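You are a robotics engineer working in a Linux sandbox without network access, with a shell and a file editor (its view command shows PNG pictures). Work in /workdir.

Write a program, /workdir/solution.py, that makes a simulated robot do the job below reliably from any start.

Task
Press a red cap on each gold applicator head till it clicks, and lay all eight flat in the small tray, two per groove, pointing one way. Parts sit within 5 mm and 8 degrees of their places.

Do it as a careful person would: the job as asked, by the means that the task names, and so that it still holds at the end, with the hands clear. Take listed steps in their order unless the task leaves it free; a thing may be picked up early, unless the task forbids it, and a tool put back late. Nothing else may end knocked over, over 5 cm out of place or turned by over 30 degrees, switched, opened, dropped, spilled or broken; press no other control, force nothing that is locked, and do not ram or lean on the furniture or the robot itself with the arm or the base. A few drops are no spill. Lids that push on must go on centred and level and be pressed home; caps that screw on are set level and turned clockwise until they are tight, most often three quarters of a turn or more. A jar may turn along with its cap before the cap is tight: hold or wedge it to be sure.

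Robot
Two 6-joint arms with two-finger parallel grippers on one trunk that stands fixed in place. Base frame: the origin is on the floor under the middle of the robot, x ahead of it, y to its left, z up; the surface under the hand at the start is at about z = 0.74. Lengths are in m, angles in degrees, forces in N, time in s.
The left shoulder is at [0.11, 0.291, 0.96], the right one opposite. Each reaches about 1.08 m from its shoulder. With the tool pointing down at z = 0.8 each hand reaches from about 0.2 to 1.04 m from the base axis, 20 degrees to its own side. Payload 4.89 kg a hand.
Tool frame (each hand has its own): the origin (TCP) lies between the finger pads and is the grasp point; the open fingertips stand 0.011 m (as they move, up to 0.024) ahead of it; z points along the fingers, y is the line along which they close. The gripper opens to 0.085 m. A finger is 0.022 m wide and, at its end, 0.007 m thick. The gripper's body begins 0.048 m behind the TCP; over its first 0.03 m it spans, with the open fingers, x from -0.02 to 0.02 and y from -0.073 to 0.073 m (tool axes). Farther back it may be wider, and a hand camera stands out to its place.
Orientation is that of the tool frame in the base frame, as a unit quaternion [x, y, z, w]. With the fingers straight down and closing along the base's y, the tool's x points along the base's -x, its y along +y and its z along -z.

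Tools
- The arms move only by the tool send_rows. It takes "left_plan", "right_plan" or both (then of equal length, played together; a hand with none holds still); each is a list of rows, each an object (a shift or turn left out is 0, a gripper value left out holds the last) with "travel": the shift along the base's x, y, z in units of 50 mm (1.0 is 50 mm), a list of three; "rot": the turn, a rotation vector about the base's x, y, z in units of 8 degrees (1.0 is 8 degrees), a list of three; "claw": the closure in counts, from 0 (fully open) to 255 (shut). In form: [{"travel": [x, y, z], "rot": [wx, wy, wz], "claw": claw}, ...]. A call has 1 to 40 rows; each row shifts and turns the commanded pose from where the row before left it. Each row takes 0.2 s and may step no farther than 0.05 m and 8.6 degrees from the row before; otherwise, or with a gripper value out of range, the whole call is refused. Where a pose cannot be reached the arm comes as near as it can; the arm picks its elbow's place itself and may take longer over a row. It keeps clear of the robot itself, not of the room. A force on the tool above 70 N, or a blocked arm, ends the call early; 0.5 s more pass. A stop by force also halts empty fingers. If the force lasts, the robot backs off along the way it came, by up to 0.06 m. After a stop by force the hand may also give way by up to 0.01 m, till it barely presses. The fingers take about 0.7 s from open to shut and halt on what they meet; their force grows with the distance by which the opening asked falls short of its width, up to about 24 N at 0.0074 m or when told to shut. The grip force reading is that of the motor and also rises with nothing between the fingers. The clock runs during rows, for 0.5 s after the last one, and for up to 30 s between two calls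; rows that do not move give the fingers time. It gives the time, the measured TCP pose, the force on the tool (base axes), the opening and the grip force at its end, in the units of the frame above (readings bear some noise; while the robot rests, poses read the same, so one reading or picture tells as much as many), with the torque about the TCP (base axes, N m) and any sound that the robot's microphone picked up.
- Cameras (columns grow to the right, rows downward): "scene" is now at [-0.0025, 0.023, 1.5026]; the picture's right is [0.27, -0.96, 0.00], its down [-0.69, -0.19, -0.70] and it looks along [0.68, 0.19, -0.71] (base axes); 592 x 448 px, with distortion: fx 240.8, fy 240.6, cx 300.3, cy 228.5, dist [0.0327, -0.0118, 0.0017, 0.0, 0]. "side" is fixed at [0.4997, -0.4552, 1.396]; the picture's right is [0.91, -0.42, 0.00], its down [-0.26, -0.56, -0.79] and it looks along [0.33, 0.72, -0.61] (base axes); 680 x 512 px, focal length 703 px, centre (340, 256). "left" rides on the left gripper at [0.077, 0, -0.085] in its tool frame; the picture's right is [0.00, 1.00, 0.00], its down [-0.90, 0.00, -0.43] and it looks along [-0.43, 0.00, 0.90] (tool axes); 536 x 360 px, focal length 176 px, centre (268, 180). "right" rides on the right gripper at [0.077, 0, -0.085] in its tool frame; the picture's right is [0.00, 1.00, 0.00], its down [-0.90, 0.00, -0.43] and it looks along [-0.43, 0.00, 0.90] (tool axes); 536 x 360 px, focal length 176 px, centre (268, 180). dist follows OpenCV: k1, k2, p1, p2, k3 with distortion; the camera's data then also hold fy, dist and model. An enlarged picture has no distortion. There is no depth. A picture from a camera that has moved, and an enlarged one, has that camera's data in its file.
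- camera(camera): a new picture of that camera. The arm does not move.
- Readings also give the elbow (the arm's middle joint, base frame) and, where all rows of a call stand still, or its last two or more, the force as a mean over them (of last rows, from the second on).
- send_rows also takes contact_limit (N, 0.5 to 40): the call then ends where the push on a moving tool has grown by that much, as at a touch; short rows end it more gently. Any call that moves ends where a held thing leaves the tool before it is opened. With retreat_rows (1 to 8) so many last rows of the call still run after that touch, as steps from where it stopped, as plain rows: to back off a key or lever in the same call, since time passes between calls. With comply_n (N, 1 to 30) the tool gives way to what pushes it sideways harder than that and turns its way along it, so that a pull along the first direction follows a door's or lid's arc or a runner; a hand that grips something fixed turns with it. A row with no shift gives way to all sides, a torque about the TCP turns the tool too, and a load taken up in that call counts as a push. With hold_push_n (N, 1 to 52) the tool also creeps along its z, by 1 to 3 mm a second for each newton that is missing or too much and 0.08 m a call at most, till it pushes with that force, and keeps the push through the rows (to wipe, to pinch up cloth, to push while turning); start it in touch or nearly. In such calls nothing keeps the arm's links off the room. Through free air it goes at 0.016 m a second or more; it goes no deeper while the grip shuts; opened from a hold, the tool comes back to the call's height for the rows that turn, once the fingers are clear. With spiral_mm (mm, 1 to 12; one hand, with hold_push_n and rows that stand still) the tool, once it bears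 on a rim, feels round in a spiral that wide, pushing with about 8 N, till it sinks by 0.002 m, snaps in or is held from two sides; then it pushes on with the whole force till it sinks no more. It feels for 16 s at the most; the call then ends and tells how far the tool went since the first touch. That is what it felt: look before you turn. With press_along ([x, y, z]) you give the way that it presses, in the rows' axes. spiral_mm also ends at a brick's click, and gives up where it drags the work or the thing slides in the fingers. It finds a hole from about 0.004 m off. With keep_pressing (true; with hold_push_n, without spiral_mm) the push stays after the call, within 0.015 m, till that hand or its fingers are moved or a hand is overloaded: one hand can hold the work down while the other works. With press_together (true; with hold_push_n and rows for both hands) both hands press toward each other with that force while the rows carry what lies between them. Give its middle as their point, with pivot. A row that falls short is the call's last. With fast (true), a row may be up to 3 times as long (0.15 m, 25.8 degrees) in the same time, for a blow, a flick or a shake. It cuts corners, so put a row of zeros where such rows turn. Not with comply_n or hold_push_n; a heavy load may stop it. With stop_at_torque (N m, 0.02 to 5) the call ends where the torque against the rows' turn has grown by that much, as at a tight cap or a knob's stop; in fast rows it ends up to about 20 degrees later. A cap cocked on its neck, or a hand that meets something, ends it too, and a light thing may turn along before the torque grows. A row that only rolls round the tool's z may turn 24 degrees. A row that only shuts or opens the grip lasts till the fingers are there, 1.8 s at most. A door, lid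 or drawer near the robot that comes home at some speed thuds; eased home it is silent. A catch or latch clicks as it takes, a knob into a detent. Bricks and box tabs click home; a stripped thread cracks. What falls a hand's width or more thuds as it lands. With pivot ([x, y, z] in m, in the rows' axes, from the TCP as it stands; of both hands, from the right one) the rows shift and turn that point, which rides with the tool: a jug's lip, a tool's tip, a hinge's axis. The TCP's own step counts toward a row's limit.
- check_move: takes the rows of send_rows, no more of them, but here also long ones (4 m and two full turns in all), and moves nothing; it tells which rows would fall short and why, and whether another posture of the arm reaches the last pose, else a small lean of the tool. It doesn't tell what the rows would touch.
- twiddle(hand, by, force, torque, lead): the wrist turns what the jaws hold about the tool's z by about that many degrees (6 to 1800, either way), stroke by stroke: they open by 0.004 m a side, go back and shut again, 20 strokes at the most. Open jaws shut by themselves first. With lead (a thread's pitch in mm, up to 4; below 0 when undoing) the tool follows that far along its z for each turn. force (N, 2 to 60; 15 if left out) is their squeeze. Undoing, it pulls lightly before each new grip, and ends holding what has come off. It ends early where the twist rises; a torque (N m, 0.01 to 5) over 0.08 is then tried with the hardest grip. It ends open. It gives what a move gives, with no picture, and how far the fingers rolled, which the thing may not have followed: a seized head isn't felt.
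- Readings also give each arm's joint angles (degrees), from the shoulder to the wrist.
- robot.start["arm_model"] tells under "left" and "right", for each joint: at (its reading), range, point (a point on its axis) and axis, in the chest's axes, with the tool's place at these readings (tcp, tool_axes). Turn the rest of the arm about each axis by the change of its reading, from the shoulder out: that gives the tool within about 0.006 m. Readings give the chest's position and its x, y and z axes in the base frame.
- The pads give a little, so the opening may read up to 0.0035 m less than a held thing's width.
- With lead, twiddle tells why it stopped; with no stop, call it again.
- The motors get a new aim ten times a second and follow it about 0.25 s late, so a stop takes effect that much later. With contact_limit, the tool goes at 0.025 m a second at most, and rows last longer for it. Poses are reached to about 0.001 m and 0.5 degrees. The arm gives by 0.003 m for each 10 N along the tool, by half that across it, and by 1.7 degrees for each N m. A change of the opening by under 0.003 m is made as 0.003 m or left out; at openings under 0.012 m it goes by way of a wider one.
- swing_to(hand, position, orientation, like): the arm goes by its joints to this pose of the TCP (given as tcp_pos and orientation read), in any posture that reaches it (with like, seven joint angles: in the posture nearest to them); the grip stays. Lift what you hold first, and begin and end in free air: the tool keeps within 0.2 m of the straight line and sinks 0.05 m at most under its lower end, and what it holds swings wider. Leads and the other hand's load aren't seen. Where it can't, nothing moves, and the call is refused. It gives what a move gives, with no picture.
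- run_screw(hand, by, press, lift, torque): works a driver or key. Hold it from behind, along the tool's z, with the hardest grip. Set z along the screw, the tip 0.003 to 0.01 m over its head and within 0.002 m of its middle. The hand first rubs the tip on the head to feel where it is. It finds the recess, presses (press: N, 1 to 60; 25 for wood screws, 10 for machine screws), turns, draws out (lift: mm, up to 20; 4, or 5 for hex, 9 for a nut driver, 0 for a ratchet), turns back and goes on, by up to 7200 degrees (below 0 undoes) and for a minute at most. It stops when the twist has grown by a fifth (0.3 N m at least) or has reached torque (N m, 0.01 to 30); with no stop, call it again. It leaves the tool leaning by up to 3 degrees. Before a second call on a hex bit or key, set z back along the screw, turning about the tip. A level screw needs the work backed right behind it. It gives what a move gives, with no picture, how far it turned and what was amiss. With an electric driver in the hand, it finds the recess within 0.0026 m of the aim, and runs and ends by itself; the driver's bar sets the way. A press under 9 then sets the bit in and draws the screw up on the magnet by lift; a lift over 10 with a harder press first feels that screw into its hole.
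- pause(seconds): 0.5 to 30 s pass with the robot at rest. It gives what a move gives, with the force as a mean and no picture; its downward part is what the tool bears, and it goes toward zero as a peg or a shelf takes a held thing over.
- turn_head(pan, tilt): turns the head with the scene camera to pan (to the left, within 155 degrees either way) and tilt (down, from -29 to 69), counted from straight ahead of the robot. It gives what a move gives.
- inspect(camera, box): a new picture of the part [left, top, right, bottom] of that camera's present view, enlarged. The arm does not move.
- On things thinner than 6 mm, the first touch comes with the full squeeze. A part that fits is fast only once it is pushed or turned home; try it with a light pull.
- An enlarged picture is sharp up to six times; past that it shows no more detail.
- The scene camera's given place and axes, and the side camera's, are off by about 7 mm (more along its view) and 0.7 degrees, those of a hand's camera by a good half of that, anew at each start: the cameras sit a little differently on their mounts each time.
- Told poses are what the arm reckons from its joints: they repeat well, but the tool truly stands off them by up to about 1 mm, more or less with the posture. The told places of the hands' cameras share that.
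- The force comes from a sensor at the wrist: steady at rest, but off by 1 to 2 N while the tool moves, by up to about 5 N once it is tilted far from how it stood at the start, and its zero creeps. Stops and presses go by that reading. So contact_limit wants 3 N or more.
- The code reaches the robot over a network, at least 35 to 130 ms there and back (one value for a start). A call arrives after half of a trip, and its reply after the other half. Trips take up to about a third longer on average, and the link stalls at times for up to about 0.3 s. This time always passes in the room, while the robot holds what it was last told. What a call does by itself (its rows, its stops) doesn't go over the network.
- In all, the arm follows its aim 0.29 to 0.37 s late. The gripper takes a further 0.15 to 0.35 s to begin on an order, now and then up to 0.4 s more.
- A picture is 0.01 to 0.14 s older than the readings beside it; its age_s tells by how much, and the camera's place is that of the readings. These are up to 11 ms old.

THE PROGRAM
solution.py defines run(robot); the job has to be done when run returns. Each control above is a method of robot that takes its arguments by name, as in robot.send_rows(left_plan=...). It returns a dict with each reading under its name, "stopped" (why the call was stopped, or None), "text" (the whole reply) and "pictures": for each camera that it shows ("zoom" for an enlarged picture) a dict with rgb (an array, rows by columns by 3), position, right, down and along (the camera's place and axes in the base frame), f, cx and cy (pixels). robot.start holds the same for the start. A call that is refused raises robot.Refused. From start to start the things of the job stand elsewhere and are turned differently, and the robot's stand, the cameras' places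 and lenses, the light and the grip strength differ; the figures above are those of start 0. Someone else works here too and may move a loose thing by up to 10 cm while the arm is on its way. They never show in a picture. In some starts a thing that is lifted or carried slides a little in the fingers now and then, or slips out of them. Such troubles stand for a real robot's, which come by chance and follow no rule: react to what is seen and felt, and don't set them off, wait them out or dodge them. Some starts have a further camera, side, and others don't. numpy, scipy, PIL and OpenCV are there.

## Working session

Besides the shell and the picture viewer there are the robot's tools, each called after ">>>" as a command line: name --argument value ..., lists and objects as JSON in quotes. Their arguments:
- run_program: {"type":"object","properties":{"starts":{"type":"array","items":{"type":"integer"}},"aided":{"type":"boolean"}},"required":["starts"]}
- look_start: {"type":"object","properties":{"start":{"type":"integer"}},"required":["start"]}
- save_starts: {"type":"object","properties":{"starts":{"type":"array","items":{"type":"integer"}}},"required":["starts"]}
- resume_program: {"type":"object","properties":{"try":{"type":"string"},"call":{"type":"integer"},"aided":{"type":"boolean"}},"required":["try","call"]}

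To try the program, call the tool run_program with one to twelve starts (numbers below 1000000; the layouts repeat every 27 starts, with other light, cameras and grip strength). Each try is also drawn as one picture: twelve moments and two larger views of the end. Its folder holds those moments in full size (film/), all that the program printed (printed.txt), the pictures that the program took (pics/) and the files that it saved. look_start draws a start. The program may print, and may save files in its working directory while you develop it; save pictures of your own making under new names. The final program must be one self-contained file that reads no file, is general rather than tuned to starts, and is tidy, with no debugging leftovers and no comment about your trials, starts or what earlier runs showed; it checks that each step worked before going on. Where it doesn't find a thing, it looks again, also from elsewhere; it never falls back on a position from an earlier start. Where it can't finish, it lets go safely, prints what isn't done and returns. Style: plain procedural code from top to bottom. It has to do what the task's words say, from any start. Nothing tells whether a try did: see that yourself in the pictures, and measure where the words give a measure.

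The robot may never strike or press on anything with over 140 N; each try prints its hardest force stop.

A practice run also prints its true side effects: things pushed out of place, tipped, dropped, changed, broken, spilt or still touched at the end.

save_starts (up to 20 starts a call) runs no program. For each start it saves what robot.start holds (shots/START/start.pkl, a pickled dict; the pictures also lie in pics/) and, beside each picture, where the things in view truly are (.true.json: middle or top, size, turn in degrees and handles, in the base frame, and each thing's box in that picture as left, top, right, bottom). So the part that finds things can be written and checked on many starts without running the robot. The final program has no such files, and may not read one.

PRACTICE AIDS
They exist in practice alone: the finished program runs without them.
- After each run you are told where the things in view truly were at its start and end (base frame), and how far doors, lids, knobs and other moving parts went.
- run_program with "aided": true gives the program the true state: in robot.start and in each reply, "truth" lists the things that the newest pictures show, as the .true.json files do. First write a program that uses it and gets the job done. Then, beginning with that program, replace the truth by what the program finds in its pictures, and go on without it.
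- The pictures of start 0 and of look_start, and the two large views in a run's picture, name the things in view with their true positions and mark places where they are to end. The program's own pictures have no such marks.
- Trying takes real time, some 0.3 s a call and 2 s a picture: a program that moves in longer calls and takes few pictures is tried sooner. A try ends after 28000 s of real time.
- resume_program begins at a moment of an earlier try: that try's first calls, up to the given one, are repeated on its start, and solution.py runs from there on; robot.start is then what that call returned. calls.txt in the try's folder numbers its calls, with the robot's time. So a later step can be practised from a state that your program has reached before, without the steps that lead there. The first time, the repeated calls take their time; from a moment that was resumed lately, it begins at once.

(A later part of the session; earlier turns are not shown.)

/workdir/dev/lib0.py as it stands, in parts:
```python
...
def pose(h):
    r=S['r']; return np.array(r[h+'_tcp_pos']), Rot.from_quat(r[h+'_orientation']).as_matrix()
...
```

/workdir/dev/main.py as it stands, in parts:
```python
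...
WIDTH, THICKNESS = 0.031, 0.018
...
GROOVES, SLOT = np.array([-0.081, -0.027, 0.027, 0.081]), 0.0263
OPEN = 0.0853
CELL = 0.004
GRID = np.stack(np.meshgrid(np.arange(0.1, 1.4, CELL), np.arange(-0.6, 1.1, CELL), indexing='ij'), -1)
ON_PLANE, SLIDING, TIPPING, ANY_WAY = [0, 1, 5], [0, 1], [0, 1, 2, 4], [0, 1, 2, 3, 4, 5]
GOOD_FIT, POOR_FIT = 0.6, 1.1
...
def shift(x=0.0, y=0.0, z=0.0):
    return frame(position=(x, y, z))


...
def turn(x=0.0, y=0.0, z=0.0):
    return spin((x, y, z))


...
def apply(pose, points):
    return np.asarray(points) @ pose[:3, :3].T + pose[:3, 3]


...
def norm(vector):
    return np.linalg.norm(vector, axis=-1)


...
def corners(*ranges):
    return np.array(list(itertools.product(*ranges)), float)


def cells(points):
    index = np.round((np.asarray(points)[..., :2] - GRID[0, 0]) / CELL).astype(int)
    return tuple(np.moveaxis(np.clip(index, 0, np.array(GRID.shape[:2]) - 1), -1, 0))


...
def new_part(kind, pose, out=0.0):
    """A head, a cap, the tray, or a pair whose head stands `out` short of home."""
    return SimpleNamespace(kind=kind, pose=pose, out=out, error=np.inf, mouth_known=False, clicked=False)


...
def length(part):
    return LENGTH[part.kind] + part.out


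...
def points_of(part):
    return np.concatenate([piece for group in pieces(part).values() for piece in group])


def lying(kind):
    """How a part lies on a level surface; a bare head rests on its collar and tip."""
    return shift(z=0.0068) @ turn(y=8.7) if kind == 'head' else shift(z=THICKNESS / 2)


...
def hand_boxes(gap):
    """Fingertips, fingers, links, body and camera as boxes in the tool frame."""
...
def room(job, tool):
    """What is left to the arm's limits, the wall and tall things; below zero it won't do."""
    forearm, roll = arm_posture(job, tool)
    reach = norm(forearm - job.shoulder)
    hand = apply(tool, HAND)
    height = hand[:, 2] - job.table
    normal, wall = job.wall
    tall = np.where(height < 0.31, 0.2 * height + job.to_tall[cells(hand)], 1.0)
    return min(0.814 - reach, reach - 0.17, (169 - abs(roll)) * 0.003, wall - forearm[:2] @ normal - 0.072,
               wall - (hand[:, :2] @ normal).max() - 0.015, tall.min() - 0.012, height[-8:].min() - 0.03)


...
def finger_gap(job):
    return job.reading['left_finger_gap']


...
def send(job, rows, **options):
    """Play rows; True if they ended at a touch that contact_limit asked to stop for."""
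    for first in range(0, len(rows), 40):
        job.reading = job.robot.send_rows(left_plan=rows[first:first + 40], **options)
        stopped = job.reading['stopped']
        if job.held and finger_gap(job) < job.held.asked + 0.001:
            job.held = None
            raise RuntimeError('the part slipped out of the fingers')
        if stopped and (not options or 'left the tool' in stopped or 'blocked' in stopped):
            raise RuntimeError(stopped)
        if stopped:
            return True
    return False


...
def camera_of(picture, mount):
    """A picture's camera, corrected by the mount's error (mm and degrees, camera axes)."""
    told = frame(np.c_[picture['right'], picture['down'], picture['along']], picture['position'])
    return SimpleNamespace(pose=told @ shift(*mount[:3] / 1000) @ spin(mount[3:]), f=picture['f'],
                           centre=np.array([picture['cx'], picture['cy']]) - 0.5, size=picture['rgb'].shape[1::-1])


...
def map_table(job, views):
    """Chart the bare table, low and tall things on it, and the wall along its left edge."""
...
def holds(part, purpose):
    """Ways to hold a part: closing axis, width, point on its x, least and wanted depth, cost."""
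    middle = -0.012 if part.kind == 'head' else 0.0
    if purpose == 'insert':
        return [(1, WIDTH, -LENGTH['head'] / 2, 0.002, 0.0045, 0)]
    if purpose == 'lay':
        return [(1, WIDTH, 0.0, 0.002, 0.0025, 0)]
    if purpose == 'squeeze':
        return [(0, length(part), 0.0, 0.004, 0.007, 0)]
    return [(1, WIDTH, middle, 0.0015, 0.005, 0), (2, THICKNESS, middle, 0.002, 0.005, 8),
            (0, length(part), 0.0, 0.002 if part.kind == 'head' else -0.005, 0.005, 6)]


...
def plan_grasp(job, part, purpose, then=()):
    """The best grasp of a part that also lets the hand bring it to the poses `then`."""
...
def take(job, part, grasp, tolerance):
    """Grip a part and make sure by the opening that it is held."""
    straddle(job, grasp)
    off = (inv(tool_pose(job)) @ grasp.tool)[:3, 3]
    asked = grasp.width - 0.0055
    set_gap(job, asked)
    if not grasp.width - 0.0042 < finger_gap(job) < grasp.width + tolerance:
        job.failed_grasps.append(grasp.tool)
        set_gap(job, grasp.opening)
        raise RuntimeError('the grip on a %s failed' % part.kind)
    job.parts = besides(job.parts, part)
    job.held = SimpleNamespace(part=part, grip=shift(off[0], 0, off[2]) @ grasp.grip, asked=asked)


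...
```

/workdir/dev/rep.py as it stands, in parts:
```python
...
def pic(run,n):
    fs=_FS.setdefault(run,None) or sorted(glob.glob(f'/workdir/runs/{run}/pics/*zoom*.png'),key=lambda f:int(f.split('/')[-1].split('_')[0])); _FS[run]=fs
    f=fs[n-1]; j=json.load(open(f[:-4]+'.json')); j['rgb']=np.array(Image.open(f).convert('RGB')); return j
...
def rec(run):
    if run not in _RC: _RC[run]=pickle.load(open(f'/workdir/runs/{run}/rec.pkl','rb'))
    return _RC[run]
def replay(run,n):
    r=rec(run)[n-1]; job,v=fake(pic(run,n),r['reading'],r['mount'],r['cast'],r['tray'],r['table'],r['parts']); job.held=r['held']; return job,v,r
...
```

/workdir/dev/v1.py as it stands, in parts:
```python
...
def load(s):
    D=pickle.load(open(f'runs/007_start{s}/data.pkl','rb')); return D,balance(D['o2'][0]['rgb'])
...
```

```bash
cd /workdir && ls; ls runs 2>/dev/null | tail -30; cat dev/rep.py; cat dev/t20.py; cat dev/build.sh; cat dev/shim.py
```

```text
a.png
b.png
dev
pics
runs
shots
show.py
solution.py
start0
025_start526
025_start527
025_start528
025_start529
026_start0
027_start530
027_start531
027_start532
027_start533
027_start534
027_start535
027_start536
027_start537
027_start538
027_start539
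027_start541
027_start542
028_start600
028_start601
028_start602
028_start603
028_start604
028_start605
028_start606
028_start607
028_start608
028_start609
028_start610
028_start611
029_start608
import sys,glob,json,pickle; sys.path.insert(0,'/workdir/dev')
from main import *
import main
from PIL import Image
np.set_printoptions(precision=2,suppress=True,linewidth=200)
_FS={}
def pic(run,n):
    fs=_FS.setdefault(run,None) or sorted(glob.glob(f'/workdir/runs/{run}/pics/*zoom*.png'),key=lambda f:int(f.split('/')[-1].split('_')[0])); _FS[run]=fs
    f=fs[n-1]; j=json.load(open(f[:-4]+'.json')); j['rgb']=np.array(Image.open(f).convert('RGB')); return j
def mont(ims,cols,name='a.png'):
    ims=list(ims)+[np.zeros_like(ims[0])]*(-len(ims)%cols)
    cv2.imwrite('/workdir/'+name,np.vstack([np.hstack(ims[i:i+cols]) for i in range(0,len(ims),cols)])[...,::-1])
def fake(picture,reading,mount=np.zeros(6),cast=None,tray=None,table=0.74,parts=()):
    job=SimpleNamespace(robot=SimpleNamespace(inspect=lambda **k:{'pictures':{'zoom':picture}}),reading=reading,table=table,mount=mount,cast=cast,tray=tray,parts=list(parts),held=None,troubles=[],lens=SimpleNamespace(size=(536,360)),shoulder=np.array([.06,.42,.96]))
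    return job,look(job)
def draw(view,sights,part,im=None,tol=0.5):
    im=view.rgb.copy() if im is None else im
    for s in sights:
        E=np.concatenate(list(s.edges.values()))
        for e,r in zip(E,misfits([s],part)): cv2.circle(im,tuple(np.round(e).astype(int).tolist()),1,(255,0,255) if r>tol else (0,0,255) if r<-tol else (0,255,0),-1)
    for g in pieces(part).values():
        for p in g: cv2.polylines(im,[cv2.convexHull(np.round(project(view.camera,p)).astype('i4'))],True,(255,255,0),1)
    return im
def ps(p): return '%s%s yaw %.1f up %.2f out %.1f err %.2f'%(p.kind,p.pose[:3,3]*1000,yaw_of(p.pose),p.pose[2,2],p.out*1000,p.error)

_RC={}
def rec(run):
    if run not in _RC: _RC[run]=pickle.load(open(f'/workdir/runs/{run}/rec.pkl','rb'))
    return _RC[run]
def replay(run,n):
    r=rec(run)[n-1]; job,v=fake(pic(run,n),r['reading'],r['mount'],r['cast'],r['tray'],r['table'],r['parts']); job.held=r['held']; return job,v,r
def truepart(t):
    k='head' if 'head' in t['name'] else 'cap'
    return new_part(k,shift(*t['centre'])@turn(z=t['yaw']-90)@turn(y=t['tilt']-90))
from rep import *
import time
from multiprocessing import Pool
run='021_start202'; R=rec(run)
views=[]
for n in range(129,134):
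    job,v,r=replay(run,n)
    if R[n-1]['who']=='overlook': views.append(v)
r=R[133]; job.tray=r['tray']; job.parts=[p for p in r['parts'] if p.kind=='pair']
job.shoulder=np.array([.06,.42,.96])
import pickle
st=pickle.load(open('/workdir/shots/202/start.pkl','rb')); job.shoulder=np.add(st['chest position'], st['arm_model']['left']['point'][0])
map_table(job,views)
def one(i):
    g=np.random.default_rng(i)
    while True:
        kind=['head','cap','pair'][i%3]
        post=resting(kind); k=g.choice(len(post),p=np.array([8,1]+[1/(len(post)-2)]*(len(post)-2))/10)
        xy=g.uniform(-1,1,2)*(TRAY_HALF+0.035)
        on=(np.abs(xy)<TRAY_HALF).all()
        if on and (np.abs(xy)<TRAY_HALF-0.02).all(): continue
        p=new_part(kind,job.tray.pose@shift(*xy,TRAY_HEIGHT*on)@turn(z=g.uniform(0,360))@post[k])
        if not on and over_tray(job,points_of(p)).any(): continue
        break
    old=job.parts; job.parts=old+[p]
    gr=plan_grasp(job,p,'move'); job.parts=old
    return kind,k,on,xy,yaw_of(p.pose),None if gr is None else gr.cost
with Pool(8) as P: res=P.map(one,range(600))
bad=[x for x in res if x[-1] is None]
print(len(bad),len(res))
for b in bad: print(b)
print(np.percentile([x[-1] for x in res if x[-1] is not None],[50,90,99,100]))
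#!/bin/bash
cd /workdir; if [ "$1" = clean ]; then cp dev/main.py solution.py; else cat dev/main.py dev/shim.py $@ > solution.py; fi; python3 -c "import solution" && wc -l solution.py


# ======== development shim ========
import time as _time, traceback as _tb, pickle as _pk
np.set_printoptions(precision=1,suppress=True,linewidth=200)
_LOG=[]; _N=[0]; _J=[None]
def _log(*a):
    j=_J[0]; _LOG.append('%6.1f p%03d '%(j.reading['t'] if j else 0,_N[0])+' '.join(str(x) for x in a))
def _ps(p):
    return '%s%s yaw %.1f up %.2f out %.1f err %.2f'%(p.kind,p.pose[:3,3]*1000,yaw_of(p.pose),p.pose[2,2],p.out*1000,p.error)
def _wrap(name,after=None,before=None):
    f=globals()[name]
    def g(job,*a,**k):
        _J[0]=job; t=_time.process_time()
        b=before(job,*a,**k) if before else None
        try: r=f(job,*a,**k)
        except HITCHES as e:
            if not hasattr(e,'seen'): e.seen=1; _log('!! in',name,':',e,'' if isinstance(e,RuntimeError) else _tb.format_exc())
            raise
        if after: after(job,r,b,_time.process_time()-t,*a,**k)
        return r
    g.__name__=name
    globals()[name]=g
def _send(job,r,b,dt,rows,**k):
    if job.reading['t']>2600: raise KeyError('too long')
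    x=[l for l in job.reading['text'].split('\n') if 'heard' in l or 'short' in l or 'reach' in l]
    if x or (job.reading['stopped'] and not k): _log('   send',job.reading['stopped'],x)
_wrap('send',_send)
_REC=[]; _TRUTH=[None]
import copy as _cp, sys as _sys
def _look(job,r,b,dt,*a,**k):
    _N[0]+=1
    _REC.append(_cp.deepcopy(dict(n=_N[0],who=_sys._getframe(2).f_code.co_name,reading={k:v for k,v in job.reading.items() if k not in('pictures','truth')},mount=job.mount,cast=job.cast,tray=job.tray,table=job.table,held=job.held,parts=job.parts,truth=_TRUTH[0],subject=_SUBJ[0])))
_SUBJ=[None]
def _true(p):
    if not _TRUTH[0]: return ''
    c=apply(p.pose,[length(p)/2-0.021,0,0]) if p.kind=='pair' else p.pose[:3,3]
    T=[t for t in _TRUTH[0] if ('head' if p.kind=='head' else 'tray' if p.kind=='tray' else 'cap') in t['name'] and 'centre' in t]
    if not T: return ''
    t=min(T,key=lambda t:norm(c-t['centre']))
    return ' TRUE-est %s dyaw %.1f tilt %d (est %.0f)'%((t['centre']-c)*1000,wrap(t['yaw']-yaw_of(p.pose),90),t['tilt'],np.degrees(np.arccos(p.pose[2,0])))
class _Proxy:
    def __init__(s,r): s.r=r
    def __getattr__(s,n): return getattr(s.r,n)
    def inspect(s,**k):
        x=s.r.inspect(**k); _TRUTH[0]=x.get('truth'); return x
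_wrap('look',_look)
_wrap('travel')
_wrap('descend',lambda job,r,b,dt,goal,**k:_log('   descend missing %.1f'%(r*1000),'err',(tool_pose(job)[:3,3]-goal[:3,3])*1000,'F',job.reading['left_wrist_force']))
_wrap('set_gap',lambda job,r,b,dt,gap:_log('   gap asked %.1f got %.1f force %.1f'%(gap*1000,finger_gap(job)*1000,job.reading['left_grasp_force'])))
_wrap('examine',lambda job,r,b,dt,p:_log('  examine',_ps(p),state_of(job,p),'moved',(p.pose[:3,3]-b[:3,3])*1000,'%.1f'%norm(turn_between(b,p.pose)),'mouth' if p.mouth_known else '',_true(p)),lambda job,p:(_SUBJ.__setitem__(0,p),p.pose.copy())[1])
_wrap('follow_tray',lambda job,r,b,dt:_log('  tray',_ps(job.tray),'moved',(job.tray.pose[:3,3]-b[:3,3])*1000,'%.2f'%norm(turn_between(b,job.tray.pose)),_true(job.tray)),lambda job:job.tray.pose.copy())
_wrap('feel_table',lambda job,r,b,dt:_log('table %.1f'%(job.table*1000)))
_wrap('calibrate',lambda job,r,b,dt:_log('calibrated',np.round(job.mount,2).tolist(),_ps(job.tray),'cpu %.1f'%dt))
def _survey(job,r,b,dt,**k):
    _log('SURVEY',_ps(job.tray),'wall',job.wall[0]*100,'%.3f'%job.wall[1],{c:sum(p.kind==c for p in job.parts) for c in LENGTH},'cpu %.1f'%dt)
    for p in job.parts: _log('      ',_ps(p),state_of(job,p))
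    im=np.dstack([job.bare*120+80*(job.to_tall<0),job.bare*120,job.bare*200]).astype('u1')
    im[cells(job.clutter)]=(255,255,0)
    for p in [job.tray]+job.parts: im[cells(points_of(p))]={'tray':(255,255,255),'cap':(255,0,0),'head':(255,200,0),'pair':(0,255,0),'rider':(0,255,255)}[p.kind]
    im[np.abs(GRID@job.wall[0]-job.wall[1])<0.002]=(255,0,255)
    cv2.imwrite('map%03d.png'%_N[0],im[::-1,::-1,::-1])
_wrap('survey',_survey)
_wrap('seek_tray',lambda job,r,b,dt:_log('seek',_ps(job.tray)))
def _st(job,r,b,dt,g): pass
_wrap('straddle',None,lambda job,g:_log('  grasp cost %.1f open %.1f lean'%(getattr(g,'cost',0),g.opening*1000),lean_of(g.tool)[:2],'roll %.0f room %.0f'%(arm_posture(job,g.tool)[1],room(job,g.tool)*1000),'q7',job.reading['left_joint angles'][-1]))
_wrap('take'); _wrap('put_down',lambda job,r,b,dt:_log('  put',_ps(job.parts[-1])))
def _hold(job,r,b,dt):
    d=inv(b)@job.held.grip; e=carried(job,tool_pose(job))
    _log('  hold',e.kind,'slide',d[:3,3]*1000,'turn',turn_between(np.eye(4),d),'errs',_ERRS[-2:],_true(e))
_ERRS=[]; _fit=fit
def fit(*a,**k):
    r=_fit(*a,**k); _ERRS.append(round(float(r.error),2)); return r
_wrap('check_hold',_hold,lambda job:job.held.grip)
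for _n in ('move_aside','check_cap','insert','squeeze','lay'):
    _wrap(_n,None,lambda job,p,*a,_n=_n:_log(_n.upper(),_ps(p),state_of(job,p)))
_run=run
def run(robot):
    t=_time.time()
    try: _run(_Proxy(robot))
    except Exception: _LOG.append(_tb.format_exc()); print(_tb.format_exc()[-600:])
    _log('real %.0f cpu %.0f'%(_time.time()-t,_time.process_time()))
    _pk.dump(_REC,open('rec.pkl','wb'))
    open('log.txt','w').write('\n'.join(_LOG)+'\n')
```

```bash
cd /workdir && ls runs/028_start608 runs/029_start608 | head -60; cat runs/028_start608/printed.txt; grep -n "MOVE_ASIDE head" -A14 runs/029_start608/log.txt | cut -c1-220; ls shots/14 shots/14/pics 2>/dev/null
```

```text
runs/028_start608:
calls.txt
film
film.png
pics
printed.txt
solution.py

runs/029_start608:
calls.txt
film
film.png
log.txt
map020.png
map104.png
pics
printed.txt
rec.pkl
solution.py
Hitch: the part slipped out of the fingers
Hitch: the part slipped out of the fingers
Hitch: the part slipped out of the fingers
Hitch: moving things aside has not helped
Hitch: moving things aside has not helped
Hitch: moving things aside has not helped
Not done: 1 of the 8 capped heads are not in their places in the tray.
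32:  74.7 p022 MOVE_ASIDE head[830.1 252.7 746.3] yaw 119.2 up 0.99 out 0.0 err 0.15 table
33-  78.9 p023   examine head[830.7 253.2 746.3] yaw 119.2 up 0.99 out 0.0 err 0.11 table moved [0.5 0.5 0. ] 0.0   TRUE-est [ 0.3 -0.2  0.7] dyaw -0.2 tilt 99 (est 99)
34-  78.9 p023   grasp cost 22.5 open 73.0 lean [ -0.1 -17.3] roll 3 room 26 q7 2.8
35-  82.9 p023    descend missing -0.2 err [ 0.  -0.3 -0.2] F [1.0, -0.8, -0.1]
36-  84.2 p023    gap asked 38.5 got 47.1 force 22.4
37-  91.5 p023    descend missing 2.1 err [ 0.1 -0.2  2.1] F [1.1, -0.5, 0.1]
38-  92.8 p023    gap asked 59.1 got 59.3 force 0.1
39-  92.8 p023   put head[700.  120.  746.3] yaw 90.2 up 0.99 out 0.0 err 0.11
40-  92.8 p023 INSERT head[769.2 105.1 746.3] yaw 114.9 up 0.99 out 0.0 err 0.19 table
41-  96.3 p024   examine head[769.3 105.5 746.3] yaw 114.8 up 0.99 out 0.0 err 0.11 table moved [0.1 0.4 0. ] 0.0   TRUE-est [ 0.7 -0.5  0.7] dyaw 0.2 tilt 99 (est 99)
42-  96.3 p024   grasp cost 0.4 open 45.0 lean [-4.5 -2.1] roll -51 room 23 q7 -51.1
43-  99.9 p024    descend missing -0.1 err [-0.4  0.6 -0.1] F [0.5, -0.2, 0.6]
44- 101.3 p024    gap asked 25.5 got 31.2 force 17.1
45- 107.2 p025   hold head slide [-0.6 -0.9  0. ] turn [-0. -0. -0.] errs [0.15, 0.12]  TRUE-est [ 1.1 -0.4  1.1] dyaw -0.9 tilt 89 (est 90)
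46- 107.2 p026   examine cap[771.1 217.1 748.5] yaw -83.6 up 1.00 out 0.0 err 0.08 table moved [ 0.  -0.3  0. ] 0.3 mouth  TRUE-est [ 0.9 -0.1  0.5] dyaw -0.4 tilt 90 (est 90)
shots/14:
pics
start.pkl

shots/14/pics:
000_left.json
000_left.png
000_left.true.json
000_right.json
000_right.png
000_right.true.json
000_scene.json
000_scene.png
000_scene.true.json
000_side.json
000_side.png
000_side.true.json
```

>>> look_start --start 608

```text
t: 0.0
left_tcp_pos: [0.5139, 0.5342, 1.0857]
left_orientation: [0.0, 1.0, 0.0, 0.0]
left_wrist_force: [0.0, 0.0, 0.0]
left_ft_torque: [0.0, 0.0, 0.0]
left_finger_gap: 0.0851
left_grasp_force: 0.1
left_joint angles: [-30.7, -5.3, 0.0, 103.5, 98.1, 90.0, -30.8]
left_elbow: [0.0301, 0.3941, 1.383]
right_tcp_pos: [0.5601, 0.0336, 1.0384]
right_orientation: [0.0, 1.0, -0.001, 0.001]
right_wrist_force: [0.0, 0.0, 0.0]
right_ft_torque: [0.0, 0.0, 0.0]
right_finger_gap: 0.0851
right_grasp_force: 0.1
right_joint angles: [30.8, 24.4, 0.0, 75.4, 99.9, 90.1, 30.8]
right_elbow: [0.2071, -0.3242, 1.3469]
chest position: [0.0, -0.0001, 0.96]
chest axes: [[1.0, 0.0, 0.0], [0.0, 1.0, 0.0], [0.0, 0.0, 1.0]]
head pan, tilt: [19.5, 48.2]
pictures: runs/030_start608/pics/000_scene.png, runs/030_start608/pics/000_right.png, runs/030_start608/pics/000_left.png, runs/030_start608/pics/000_side.png
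```

View /workdir/runs/030_start608/pics/000_side.png

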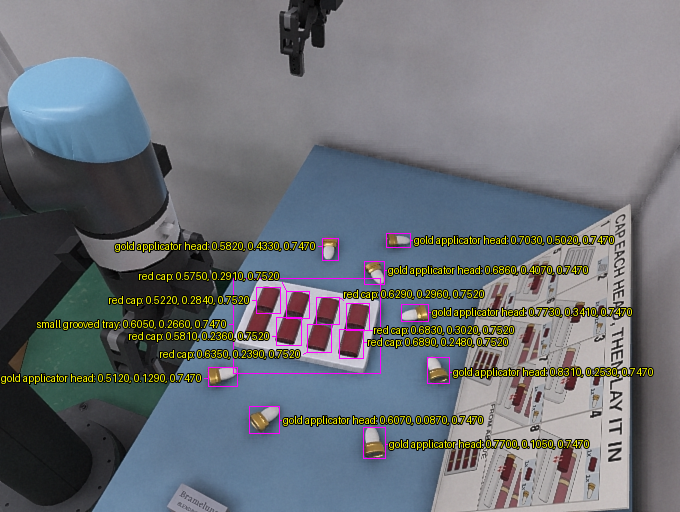

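```bash
cd /workdir && sed -n 1,40p runs/029_start608/log.txt | cut -c1-200; python3 -c "
import json
t=json.load(open('shots/14/pics/000_side.true.json'))
for x in (t if isinstance(t,list) else t.get('things',t)): print(x)
"; python3 -c "
import cv2
a=cv2.imread('runs/029_start608/map020.png'); cv2.imwrite('a.png',cv2.resize(a,None,fx=2.5,fy=2.5,interpolation=0))"
```

```text
   6.4 p001 seek tray[614.5 265.2 740. ] yaw 6.1 up 1.00 out 0.0 err 0.63
  14.9 p001    descend missing 7.5 err [-0.1  0.1  7.5] F [0.4, -0.4, 0.8]
  14.9 p001 table 739.5
  37.6 p009 calibrated [-0.24, -8.37, -1.87, -0.05, 0.07, 0.1] tray[604.6 266.1 739.5] yaw 6.1 up 1.00 out 0.0 err inf cpu 0.9
  54.0 p020 SURVEY tray[604.6 265.9 739.5] yaw 6.1 up 1.00 out 0.0 err 0.16 wall [  0. 100.] 0.732 {'head': 8, 'cap': 8, 'pair': 0} cpu 7.6
  54.0 p020        head[771.8 341.3 746.3] yaw -150.7 up 0.99 out 0.0 err 0.26 table
  54.0 p020        cap[526.7 231.3 751.5] yaw -83.9 up 1.00 out 0.0 err 0.14 groove
  54.0 p020        cap[580.5 236.2 751.5] yaw -84.0 up 1.00 out 0.0 err 0.15 groove
  54.0 p020        cap[634.6 239.3 751.5] yaw -83.9 up 1.00 out 0.0 err 0.11 groove
  54.0 p020        cap[688.  248.3 751.5] yaw -83.9 up 1.00 out 0.0 err 0.18 groove
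  54.0 p020        cap[521.1 284.4 751.5] yaw -83.8 up 1.00 out 0.0 err 0.22 groove
  54.0 p020        cap[574.5 292.  751.5] yaw -83.9 up 1.00 out 0.0 err 0.16 groove
  54.0 p020        cap[628.4 296.8 751.5] yaw -83.8 up 1.00 out 0.0 err 0.10 groove
  54.0 p020        cap[682.2 302.3 751.5] yaw -84.0 up 1.00 out 0.0 err 0.19 groove
  54.0 p020        head[606.4  87.9 746.3] yaw 60.8 up 0.99 out 0.0 err 0.20 table
  54.0 p020        head[769.2 105.1 746.3] yaw 114.9 up 0.99 out 0.0 err 0.19 table
  54.0 p020        head[511.  129.3 746.3] yaw 37.8 up 0.99 out 0.0 err 0.19 table
  54.0 p020        head[830.1 252.7 746.3] yaw 119.2 up 0.99 out 0.0 err 0.15 table
  54.0 p020        head[685.4 406.6 746.3] yaw -45.9 up 0.99 out 0.0 err 0.17 table
  54.0 p020        head[581.8 433.5 746.3] yaw -76.7 up 0.99 out 0.0 err 0.18 table
  54.0 p020        head[701.8 502.5 746.3] yaw 24.4 up 0.99 out 0.0 err 0.20 table
  54.0 p020 MOVE_ASIDE cap[688.  248.3 751.5] yaw -83.9 up 1.00 out 0.0 err 0.18 groove
  57.7 p021   examine cap[688.4 248.3 751.5] yaw -83.9 up 1.00 out 0.0 err 0.31 groove moved [ 0.4 -0.   0. ] 0.0   TRUE-est [ 0.6 -0.3  0.5] dyaw -0.1 tilt 90 (est 90)
  57.7 p021   grasp cost 16.6 open 47.5 lean [-0.5  5. ] roll 9 room 77 q7 8.7
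  60.8 p021    descend missing -0.5 err [ 0.3 -0.6 -0.5] F [0.1, 0.2, 1.1]
  62.7 p021    gap asked 36.5 got 42.4 force 16.2
  69.5 p021    descend missing 2.3 err [-0.1  0.7  2.3] F [0.0, 0.0, 1.1]
  70.8 p021    gap asked 54.4 got 54.0 force 0.1
  70.8 p021   put cap[772.  216.  748.5] yaw -83.6 up 1.00 out 0.0 err 0.31
  70.8 p021 CHECK_CAP cap[772.  216.  748.5] yaw -83.6 up 1.00 out 0.0 err 0.31 table
  74.7 p022   examine cap[771.1 217.4 748.5] yaw -83.8 up 1.00 out 0.0 err 0.09 table moved [-0.9  1.4  0. ] 0.3 mouth  TRUE-est [ 0.9 -0.4  0.5] dyaw -0.2 tilt 90 (est 90)
  74.7 p022 MOVE_ASIDE head[830.1 252.7 746.3] yaw 119.2 up 0.99 out 0.0 err 0.15 table
  78.9 p023   examine head[830.7 253.2 746.3] yaw 119.2 up 0.99 out 0.0 err 0.11 table moved [0.5 0.5 0. ] 0.0   TRUE-est [ 0.3 -0.2  0.7] dyaw -0.2 tilt 99 (est 99)
  78.9 p023   grasp cost 22.5 open 73.0 lean [ -0.1 -17.3] roll 3 room 26 q7 2.8
  82.9 p023    descend missing -0.2 err [ 0.  -0.3 -0.2] F [1.0, -0.8, -0.1]
  84.2 p023    gap asked 38.5 got 47.1 force 22.4
  91.5 p023    descend missing 2.1 err [ 0.1 -0.2  2.1] F [1.1, -0.5, 0.1]
  92.8 p023    gap asked 59.1 got 59.3 force 0.1
  92.8 p023   put head[700.  120.  746.3] yaw 90.2 up 0.99 out 0.0 err 0.11
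  92.8 p023 INSERT head[769.2 105.1 746.3] yaw 114.9 up 0.99 out 0.0 err 0.19 table
{'name': 'small grooved tray', 'centre': [0.605, 0.266, 0.747], 'size': [0.141, 0.227, 0.014], 'yaw': -84.0, 'tilt': 0, 'foot_top_z': [0.74, 0.754], 'box': [276, 238, 418, 355]}
{'name': 'gold applicator head', 'centre': [0.703, 0.502, 0.747], 'size': [0.031, 0.018, 0.044], 'yaw': 115.0, 'tilt': 99, 'foot_top_z': [0.735, 0.759], 'box': [460, 247, 485, 265]}
{'name': 'gold applicator head', 'centre': [0.607, 0.087, 0.747], 'size': [0.031, 0.018, 0.044], 'yaw': 151.0, 'tilt': 99, 'foot_top_z': [0.735, 0.759], 'box': [251, 340, 278, 358]}
{'name': 'gold applicator head', 'centre': [0.773, 0.341, 0.747], 'size': [0.031, 0.018, 0.044], 'yaw': -61.0, 'tilt': 99, 'foot_top_z': [0.735, 0.759], 'box': [431, 322, 459, 340]}
{'name': 'gold applicator head', 'centre': [0.512, 0.129, 0.747], 'size': [0.031, 0.018, 0.044], 'yaw': 128.0, 'tilt': 99, 'foot_top_z': [0.735, 0.759], 'box': [239, 288, 266, 305]}
{'name': 'gold applicator head', 'centre': [0.686, 0.407, 0.747], 'size': [0.031, 0.018, 0.044], 'yaw': 44.0, 'tilt': 99, 'foot_top_z': [0.735, 0.759], 'box': [424, 265, 441, 289]}
{'name': 'gold applicator head', 'centre': [0.582, 0.433, 0.747], 'size': [0.031, 0.018, 0.044], 'yaw': 13.0, 'tilt': 99, 'foot_top_z': [0.735, 0.759], 'box': [395, 227, 416, 248]}
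{'name': 'gold applicator head', 'centre': [0.831, 0.253, 0.747], 'size': [0.031, 0.018, 0.044], 'yaw': -151.0, 'tilt': 99, 'foot_top_z': [0.735, 0.759], 'box': [420, 372, 441, 400]}
{'name': 'gold applicator head', 'centre': [0.77, 0.105, 0.747], 'size': [0.031, 0.018, 0.044], 'yaw': -155.0, 'tilt': 99, 'foot_top_z': [0.735, 0.759], 'box': [320, 401, 345, 431]}
{'name': 'red cap', 'centre': [0.683, 0.302, 0.752], 'size': [0.031, 0.018, 0.042], 'yaw': 6.0, 'tilt': 90, 'foot_top_z': [0.743, 0.761], 'box': [376, 293, 405, 319]}
{'name': 'red cap', 'centre': [0.689, 0.248, 0.752], 'size': [0.031, 0.018, 0.042], 'yaw': 6.0, 'tilt': 90, 'foot_top_z': [0.743, 0.761], 'box': [355, 311, 385, 339]}
{'name': 'red cap', 'centre': [0.629, 0.296, 0.752], 'size': [0.031, 0.018, 0.042], 'yaw': 6.0, 'tilt': 90, 'foot_top_z': [0.743, 0.761], 'box': [353, 276, 382, 301]}
{'name': 'red cap', 'centre': [0.635, 0.239, 0.752], 'size': [0.031, 0.018, 0.042], 'yaw': 6.0, 'tilt': 90, 'foot_top_z': [0.743, 0.761], 'box': [331, 295, 360, 320]}
{'name': 'red cap', 'centre': [0.575, 0.291, 0.752], 'size': [0.031, 0.018, 0.042], 'yaw': 6.0, 'tilt': 90, 'foot_top_z': [0.743, 0.761], 'box': [332, 260, 360, 285]}
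{'name': 'red cap', 'centre': [0.581, 0.236, 0.752], 'size': [0.031, 0.018, 0.042], 'yaw': 6.0, 'tilt': 90, 'foot_top_z': [0.743, 0.761], 'box': [310, 277, 339, 303]}
{'name': 'red cap', 'centre': [0.522, 0.284, 0.752], 'size': [0.031, 0.018, 0.042], 'yaw': 6.0, 'tilt': 90, 'foot_top_z': [0.743, 0.761], 'box': [311, 246, 338, 269]}
```

```bash
cd /workdir && grep -n "" runs/028_start608/calls.txt | sed -n 50,75p | cut -c1-260; cat shots/14/pics/000_side.json; cat shots/14/pics/000_scene.json
```

```text
50:50 89.1 s send_rows
51:51 90.2 s send_rows
52:52 93.7 s send_rows
53:53 93.8 s inspect
54:54 94.0 s inspect
55:55 95.3 s inspect
56:56 95.8 s inspect
57:57 96.4 s inspect
58:58 96.9 s inspect
59:59 97.7 s inspect
60:60 98.2 s inspect
61:61 100.9 s send_rows
62:62 101.0 s inspect
63:63 101.2 s inspect
64:64 104.9 s send_rows
65:65 105.0 s inspect
66:66 108.2 s send_rows
67:67 108.3 s inspect
68:68 113.6 s send_rows
69:69 113.7 s inspect
70:70 117.1 s send_rows
71:71 118.6 s send_rows
72:72 124.5 s send_rows
73:73 124.6 s inspect
74:74 124.8 s inspect
75:75 128.8 s send_rows
{"position": [1.0245, -0.0975, 1.4945], "right": [0.6421, 0.7667, 0.0], "down": [0.5854, -0.4903, -0.6457], "along": [-0.495, 0.4146, -0.7636], "f": 515.3, "cx": 340.0, "cy": 256.0, "age_s": 0.093}{"position": [-0.0127, 0.0513, 1.5075], "right": [0.574, -0.8188, 0.0], "down": [-0.5511, -0.3864, -0.7396], "along": [0.6056, 0.4246, -0.6731], "f": 228.3, "cx": 300.3, "cy": 228.5, "fy": 228.1, "dist": [0.0327, -0.0118, 0.0017, 0.0, 0], "model": "radial", "age_s": 0.029}
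```

View /workdir/a.png

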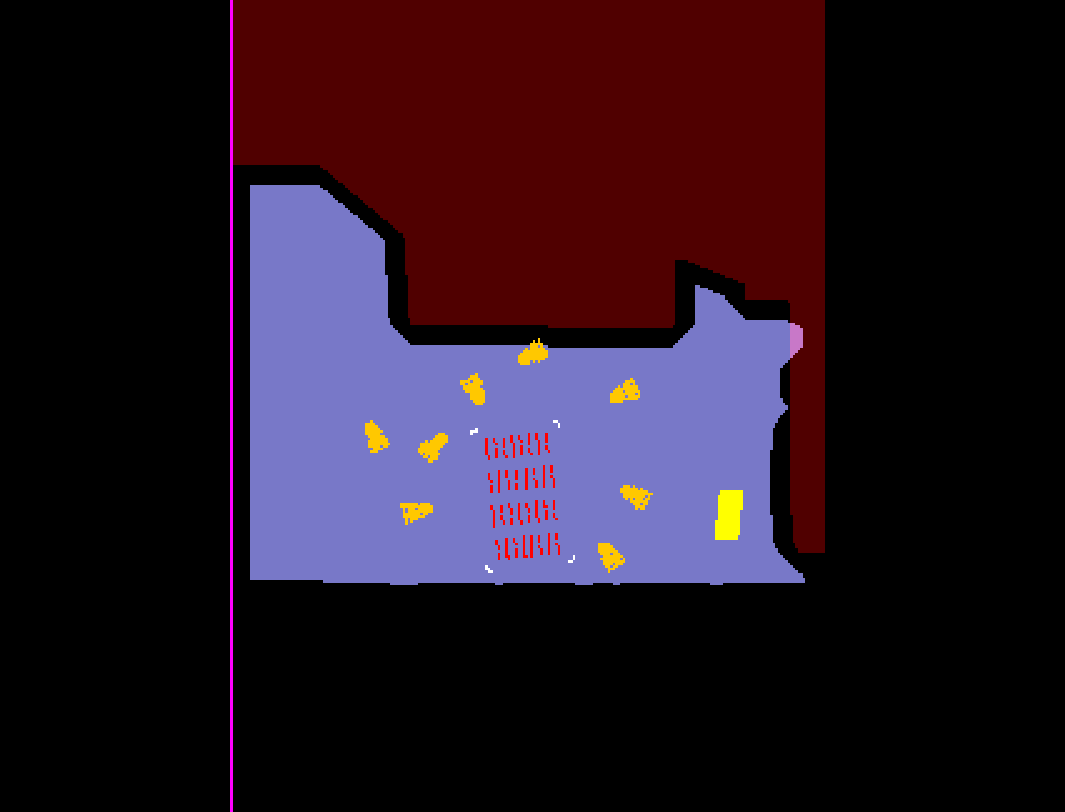

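View /workdir/runs/030_start608/pics/000_scene.png

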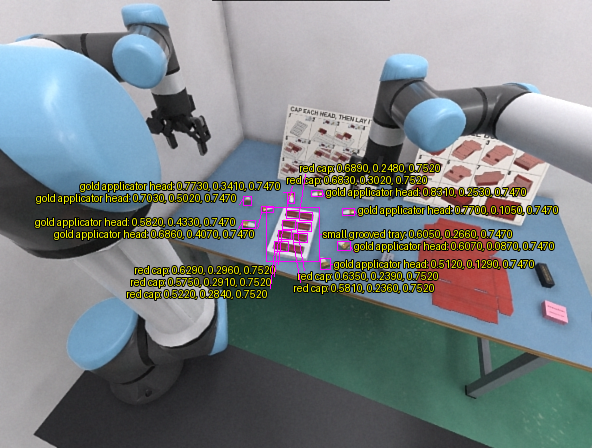

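```bash
cd /workdir/dev && cat > t30.py <<'E'
from rep import *
j=json.load(open('/workdir/runs/030_start608/pics/000_side.json'))
R=np.c_[j['right'],j['down'],j['along']]; P=np.array(j['position'])
ray=lambda u,v:R@np.array([(u-j['cx'])/j['f'],(v-j['cy'])/j['f'],1])
def onz(u,v,z): r=ray(u,v); return P+r*(z-P[2])/r[2]
a=onz(500,268,.74); b=onz(432,510,.74); print(a,b)
r=ray(631,205); print(P+r*(a[1]-P[1])/r[1])
print(onz(437,370,.747))
E
python3 t30.py
cat > t31.py <<'E'
from rep import *
import glob
# nearest head to the tall region, per layout, from the first survey maps of shim runs
best={}
for f in sorted(glob.glob('/workdir/runs/0[12]*_start*/log.txt')):
    d=f[:-8]; s=int(d.split('start')[-1]); ms=sorted(glob.glob(d+'/map*.png'))
    if not ms: continue
    im=cv2.imread(ms[0])[::-1,::-1,::-1].astype(int)
    if im.shape[:2]!=GRID.shape[:2]: continue
    tall=((im[...,0]==80)&(im[...,1]==0))|((im[...,0]==200)&(im[...,1]==120))
    head=(im[...,0]==255)&(im[...,1]==200)
    dist=ndimage.distance_transform_edt(~tall)*4
    if head.any(): best[s%27]=(s,round(dist[head].min()),GRID[head][dist[head].argmin()])
for k in sorted(best): print(k,best[k])
E
python3 t31.py
```

```text
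[0.9  0.49 0.74] [0.88 0.04 0.74]
[1.05 0.49 0.95]
[0.84 0.24 0.75]
0 (513, 52, array([0.9 , 0.15]))
1 (541, 98, array([ 0.94, -0.12]))
2 (542, 52, array([0.64, 0.17]))
3 (516, 76, array([0.84, 0.31]))
4 (517, 36, array([0.88, 0.24]))
5 (518, 44, array([0.92, 0.19]))
6 (519, 28, array([0.97, 0.04]))
7 (520, 53, array([1.  , 0.21]))
8 (521, 40, array([0.94, 0.18]))
9 (522, 72, array([1.01, 0.44]))
10 (523, 96, array([0.87, 0.37]))
11 (524, 44, array([0.64, 0.23]))
12 (525, 46, array([0.92, 0.24]))
13 (526, 64, array([0.97, 0.26]))
14 (608, 24, array([0.86, 0.24]))
15 (528, 64, array([0.86, 0.37]))
16 (529, 52, array([0.88, 0.23]))
17 (530, 36, array([1.03, 0.17]))
18 (531, 44, array([0.92, 0.13]))
19 (532, 80, array([0.97, 0.19]))
20 (533, 40, array([0.95, 0.24]))
21 (534, 80, array([0.93, 0.26]))
22 (535, 48, array([0.65, 0.18]))
23 (536, 52, array([0.84, 0.22]))
24 (537, 44, array([0.92, 0.43]))
25 (538, 44, array([0.95, 0.22]))
26 (539, 68, array([ 0.91, -0.1 ]))
```

```bash
cd /workdir/dev && cat > t32.py <<'E'
from rep import *
sift=cv2.SIFT_create()
def card(run):
    R=rec(run); mount=R[12]['mount']
    ns=[r['n'] for r in R[:40] if r['who'] in('overlook','seek_tray','calibrate')]
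    V=[]
    for n in ns:
        p=pic(run,n); c=camera_of(p,mount); k,d=sift.detectAndCompute(cv2.resize(cv2.cvtColor(p['rgb'],cv2.COLOR_RGB2GRAY),None,fx=2,fy=2,interpolation=cv2.INTER_CUBIC),None)
        V.append((c,np.array([x.pt for x in k])/2-0.25,d))
    pts=[]
    for (c1,k1,d1),(c2,k2,d2) in itertools.combinations(V,2):
        if norm(c1.pose[:3,3]-c2.pose[:3,3])<0.08: continue
        for a,b in cv2.BFMatcher().knnMatch(d1,d2,k=2):
            if a.distance>0.8*b.distance: continue
            rs=[c.pose[:3,:3]@np.r_[(k-c.centre)/c.f,1] for c,k in((c1,k1[a.queryIdx]),(c2,k2[a.trainIdx]))]
            t=np.linalg.lstsq(np.c_[rs[0],-rs[1]],c2.pose[:3,3]-c1.pose[:3,3],rcond=None)[0]
            A,B=c1.pose[:3,3]+t[0]*rs[0],c2.pose[:3,3]+t[1]*rs[1]
            if norm(A-B)<0.002 and (t>0).all(): pts.append((A+B)/2)
    pts=np.array(pts); pts=pts[(pts[:,2]>0.77)&(pts[:,2]<1.05)&(pts[:,0]>R[12]['tray'].pose[0,3]+.1)]
    if len(pts)<8: return run,len(pts)
    g=np.random.default_rng(0); best=None
    for _ in range(2000):
        s=pts[g.choice(len(pts),3,replace=False)]; n=np.cross(s[1]-s[0],s[2]-s[0])
        if norm(n)<1e-6: continue
        n/=norm(n); i=np.abs((pts-s[0])@n)<0.003
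        if best is None or i.sum()>best.sum(): best=i
    q=pts[best]; co=np.linalg.lstsq(np.c_[np.ones(len(q)),q[:,1]-.25,q[:,2]-.74],q[:,0],rcond=None)[0]
    return run,len(pts),int(best.sum()),np.round(co,3).tolist(),'zmax %.2f'%q[:,2].max()
from multiprocessing import Pool
runs=['029_start608']+[d.split('/')[-1] for d in sorted(glob.glob('/workdir/runs/027*')+glob.glob('/workdir/runs/025*'))]
with Pool(8) as P:
    for r in P.map(card,runs): print(r)
E
python3 t32.py
```

```text
('029_start608', 15, 13, [0.88, -0.021, 0.445], 'zmax 0.84')
('025_start517', 82, 73, [0.915, -0.082, 0.598], 'zmax 0.88')
('025_start521', 49, 36, [0.976, 0.046, 0.603], 'zmax 0.87')
('025_start524', 16, 9, [0.677, -0.073, 0.608], 'zmax 0.83')
('025_start525', 37, 30, [0.966, -0.08, 0.571], 'zmax 0.83')
('025_start526', 57, 37, [1.034, -0.133, 0.572], 'zmax 0.83')
('025_start527', 69, 57, [0.875, 0.002, 0.578], 'zmax 0.82')
('025_start528', 41, 29, [0.942, -0.161, 0.565], 'zmax 0.86')
('025_start529', 56, 42, [0.929, 0.166, 0.597], 'zmax 0.86')
('027_start530', 33, 28, [1.072, 0.116, 0.576], 'zmax 0.85')
('027_start531', 88, 66, [0.956, 0.004, 0.589], 'zmax 0.87')
('027_start532', 96, 76, [1.046, -0.041, 0.569], 'zmax 0.85')
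('027_start533', 51, 46, [0.98, -0.005, 0.573], 'zmax 0.87')
('027_start534', 63, 53, [1.004, 0.08, 0.565], 'zmax 0.82')
('027_start535', 54, 36, [0.693, -0.016, 0.534], 'zmax 0.86')
('027_start536', 30, 23, [0.881, -0.035, 0.564], 'zmax 0.83')
('027_start537', 249, 176, [0.982, -0.094, 0.564], 'zmax 0.86')
('027_start538', 27, 24, [0.987, 0.039, 0.605], 'zmax 0.86')
('027_start539', 98, 81, [1.026, 0.146, 0.601], 'zmax 0.89')
('027_start541', 38, 32, [1.001, 0.087, 0.55], 'zmax 0.87')
('027_start542', 41, 33, [0.677, -0.109, 0.56], 'zmax 0.87')
```

```bash
cd /workdir/dev && cp main.py main_028.py && python3 - <<'E'
s=open('main.py').read()
s=s.replace("tall = np.where(height < 0.31, 0.2 * height + job.to_tall[cells(hand)], 1.0)",
"tall = np.where(height < 0.31, CARD_SLOPE * height + job.to_tall[cells(hand)], 1.0)")
s=s.replace("OPEN = 0.0853\n","OPEN = 0.0853\n# The instruction cards behind the work lean back by at least this much for their height.\nCARD_SLOPE = 0.45\n")
s=s.replace("""    return [(1, WIDTH, middle, 0.0015, 0.005, 0), (2, THICKNESS, middle, 0.002, 0.005, 8),
            (0, length(part), 0.0, 0.002 if part.kind == 'head' else -0.005, 0.005, 6)]""",
"""    # A head's tip is round and lies low, so it easily pops out of a hold from end to end.
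    least, cost = (0.002, 35) if part.kind == 'head' else (-0.005, 6)
    return [(1, WIDTH, middle, 0.0015, 0.005, 0), (2, THICKNESS, middle, 0.002, 0.005, 8),
            (0, length(part), 0.0, least, 0.005, cost)]""")
s=s.replace("""        if job.held and finger_gap(job) < job.held.asked + 0.001:
            job.held = None
""","""        if job.held and finger_gap(job) < job.held.asked + 0.001:
            job.failed_grasps.append(job.held.taken_at)
            job.held = None
""")
s=s.replace("job.held = SimpleNamespace(part=part, grip=shift(off[0], 0, off[2]) @ grasp.grip, asked=asked)",
"job.held = SimpleNamespace(part=part, grip=shift(off[0], 0, off[2]) @ grasp.grip, asked=asked, taken_at=grasp.tool)")
open('main.py','w').write(s)
E
sed -i 's/held=None,troubles=\[\],lens/held=None,troubles=[],failed_grasps=[],lens/' rep.py
cat > t33.py <<'E'
from rep import *
from multiprocessing import Pool
run=sys.argv[1]; FOOT=float(sys.argv[2]); SL=float(sys.argv[3]); R=rec(run)
views=[]
for n in range(10,21):
    if R[n-1]['who']=='overlook': job,v,r=replay(run,n); views.append(v)
r=R[20]; job.tray=r['tray']; job.parts=r['parts']
st=pickle.load(open('/workdir/shots/%d/start.pkl'%(int(run.split('start')[1])%27),'rb')); job.shoulder=np.add(st['chest position'], st['arm_model']['left']['point'][0])
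map_table(job,views)
for y in(.15,.25,.35):
    row=job.to_tall[:,cells([0,y])[1]]; i=np.argmax(row<0); print('map foot',GRID[i,0,0],row[i-2:i+2],'true',FOOT+SL*(y-.25))
job.parts=[p for p in job.parts if p.kind!='head']
def one(i):
    g=np.random.default_rng(i)
    kind=['head','head','cap','pair'][i%4]
    y=g.uniform(.15,.35); d=g.uniform(0,.03)
    p=new_part(kind,shift(0,y,job.table)@turn(z=g.uniform(0,360))@lying(kind))
    P=points_of(p); p.pose[0,3]+=FOOT-d-(P[:,0]-SL*(P[:,1]-.25)).max()
    old=job.parts; job.parts=old+[p]
    gr=plan_grasp(job,p,'move'); job.parts=old
    if gr is None: return kind,d,None,None,None
    H=apply(gr.tool,np.concatenate([corners(*b.T) for b in hand_boxes(gr.opening)]))
    real=(FOOT+SL*(H[:,1]-.25)+.577*(H[:,2]-.74)-H[:,0]).min()*.866
    return kind,d,gr.cost,round(gr.width*1000),real
with Pool(8) as P: res=P.map(one,range(480))
for kind in('head','cap','pair'):
  for lo in range(0,30,5):
    x=[r for r in res if r[0]==kind and lo<=r[1]*1000<lo+5]
    ok=[r for r in x if r[2] is not None]
    print(kind,lo,len(x),'none',len(x)-len(ok),'endwise',sum(r[3]>35 for r in ok),'real min %.1f'%(min([r[4] for r in ok]+[1])*1000),'cost med %.0f'%np.median([r[2] for r in ok]+[0]))
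E
time python3 t33.py 029_start608 0.877 0
```

```text
map foot 0.8760000000000007 [ 0.01  0.   -0.   -0.01] true 0.877
map foot 0.8800000000000007 [ 0.01  0.   -0.   -0.01] true 0.877
map foot 0.8800000000000007 [ 0.01  0.   -0.   -0.01] true 0.877
head 0 33 none 13 endwise 9 real min 8.4 cost med 21
head 5 36 none 9 endwise 6 real min 8.5 cost med 17
head 10 48 none 3 endwise 15 real min 9.7 cost med 17
head 15 54 none 1 endwise 14 real min 12.0 cost med 15
head 20 38 none 0 endwise 10 real min 11.6 cost med 11
head 25 31 none 0 endwise 5 real min 13.6 cost med 9
cap 0 14 none 0 endwise 6 real min 7.5 cost med 16
cap 5 18 none 0 endwise 10 real min 8.1 cost med 17
cap 10 20 none 0 endwise 9 real min 10.7 cost med 12
cap 15 22 none 0 endwise 9 real min 15.0 cost med 11
cap 20 24 none 0 endwise 7 real min 19.9 cost med 7
cap 25 22 none 0 endwise 11 real min 20.1 cost med 7
pair 0 15 none 0 endwise 6 real min 9.5 cost med 13
pair 5 14 none 0 endwise 7 real min 8.6 cost med 12
pair 10 21 none 0 endwise 13 real min 12.2 cost med 12
pair 15 22 none 0 endwise 4 real min 15.9 cost med 9
pair 20 20 none 0 endwise 6 real min 18.2 cost med 7
pair 25 28 none 0 endwise 13 real min 19.9 cost med 7
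real	0m47.046s
user	1m28.967s
sys	0m0.406s
```

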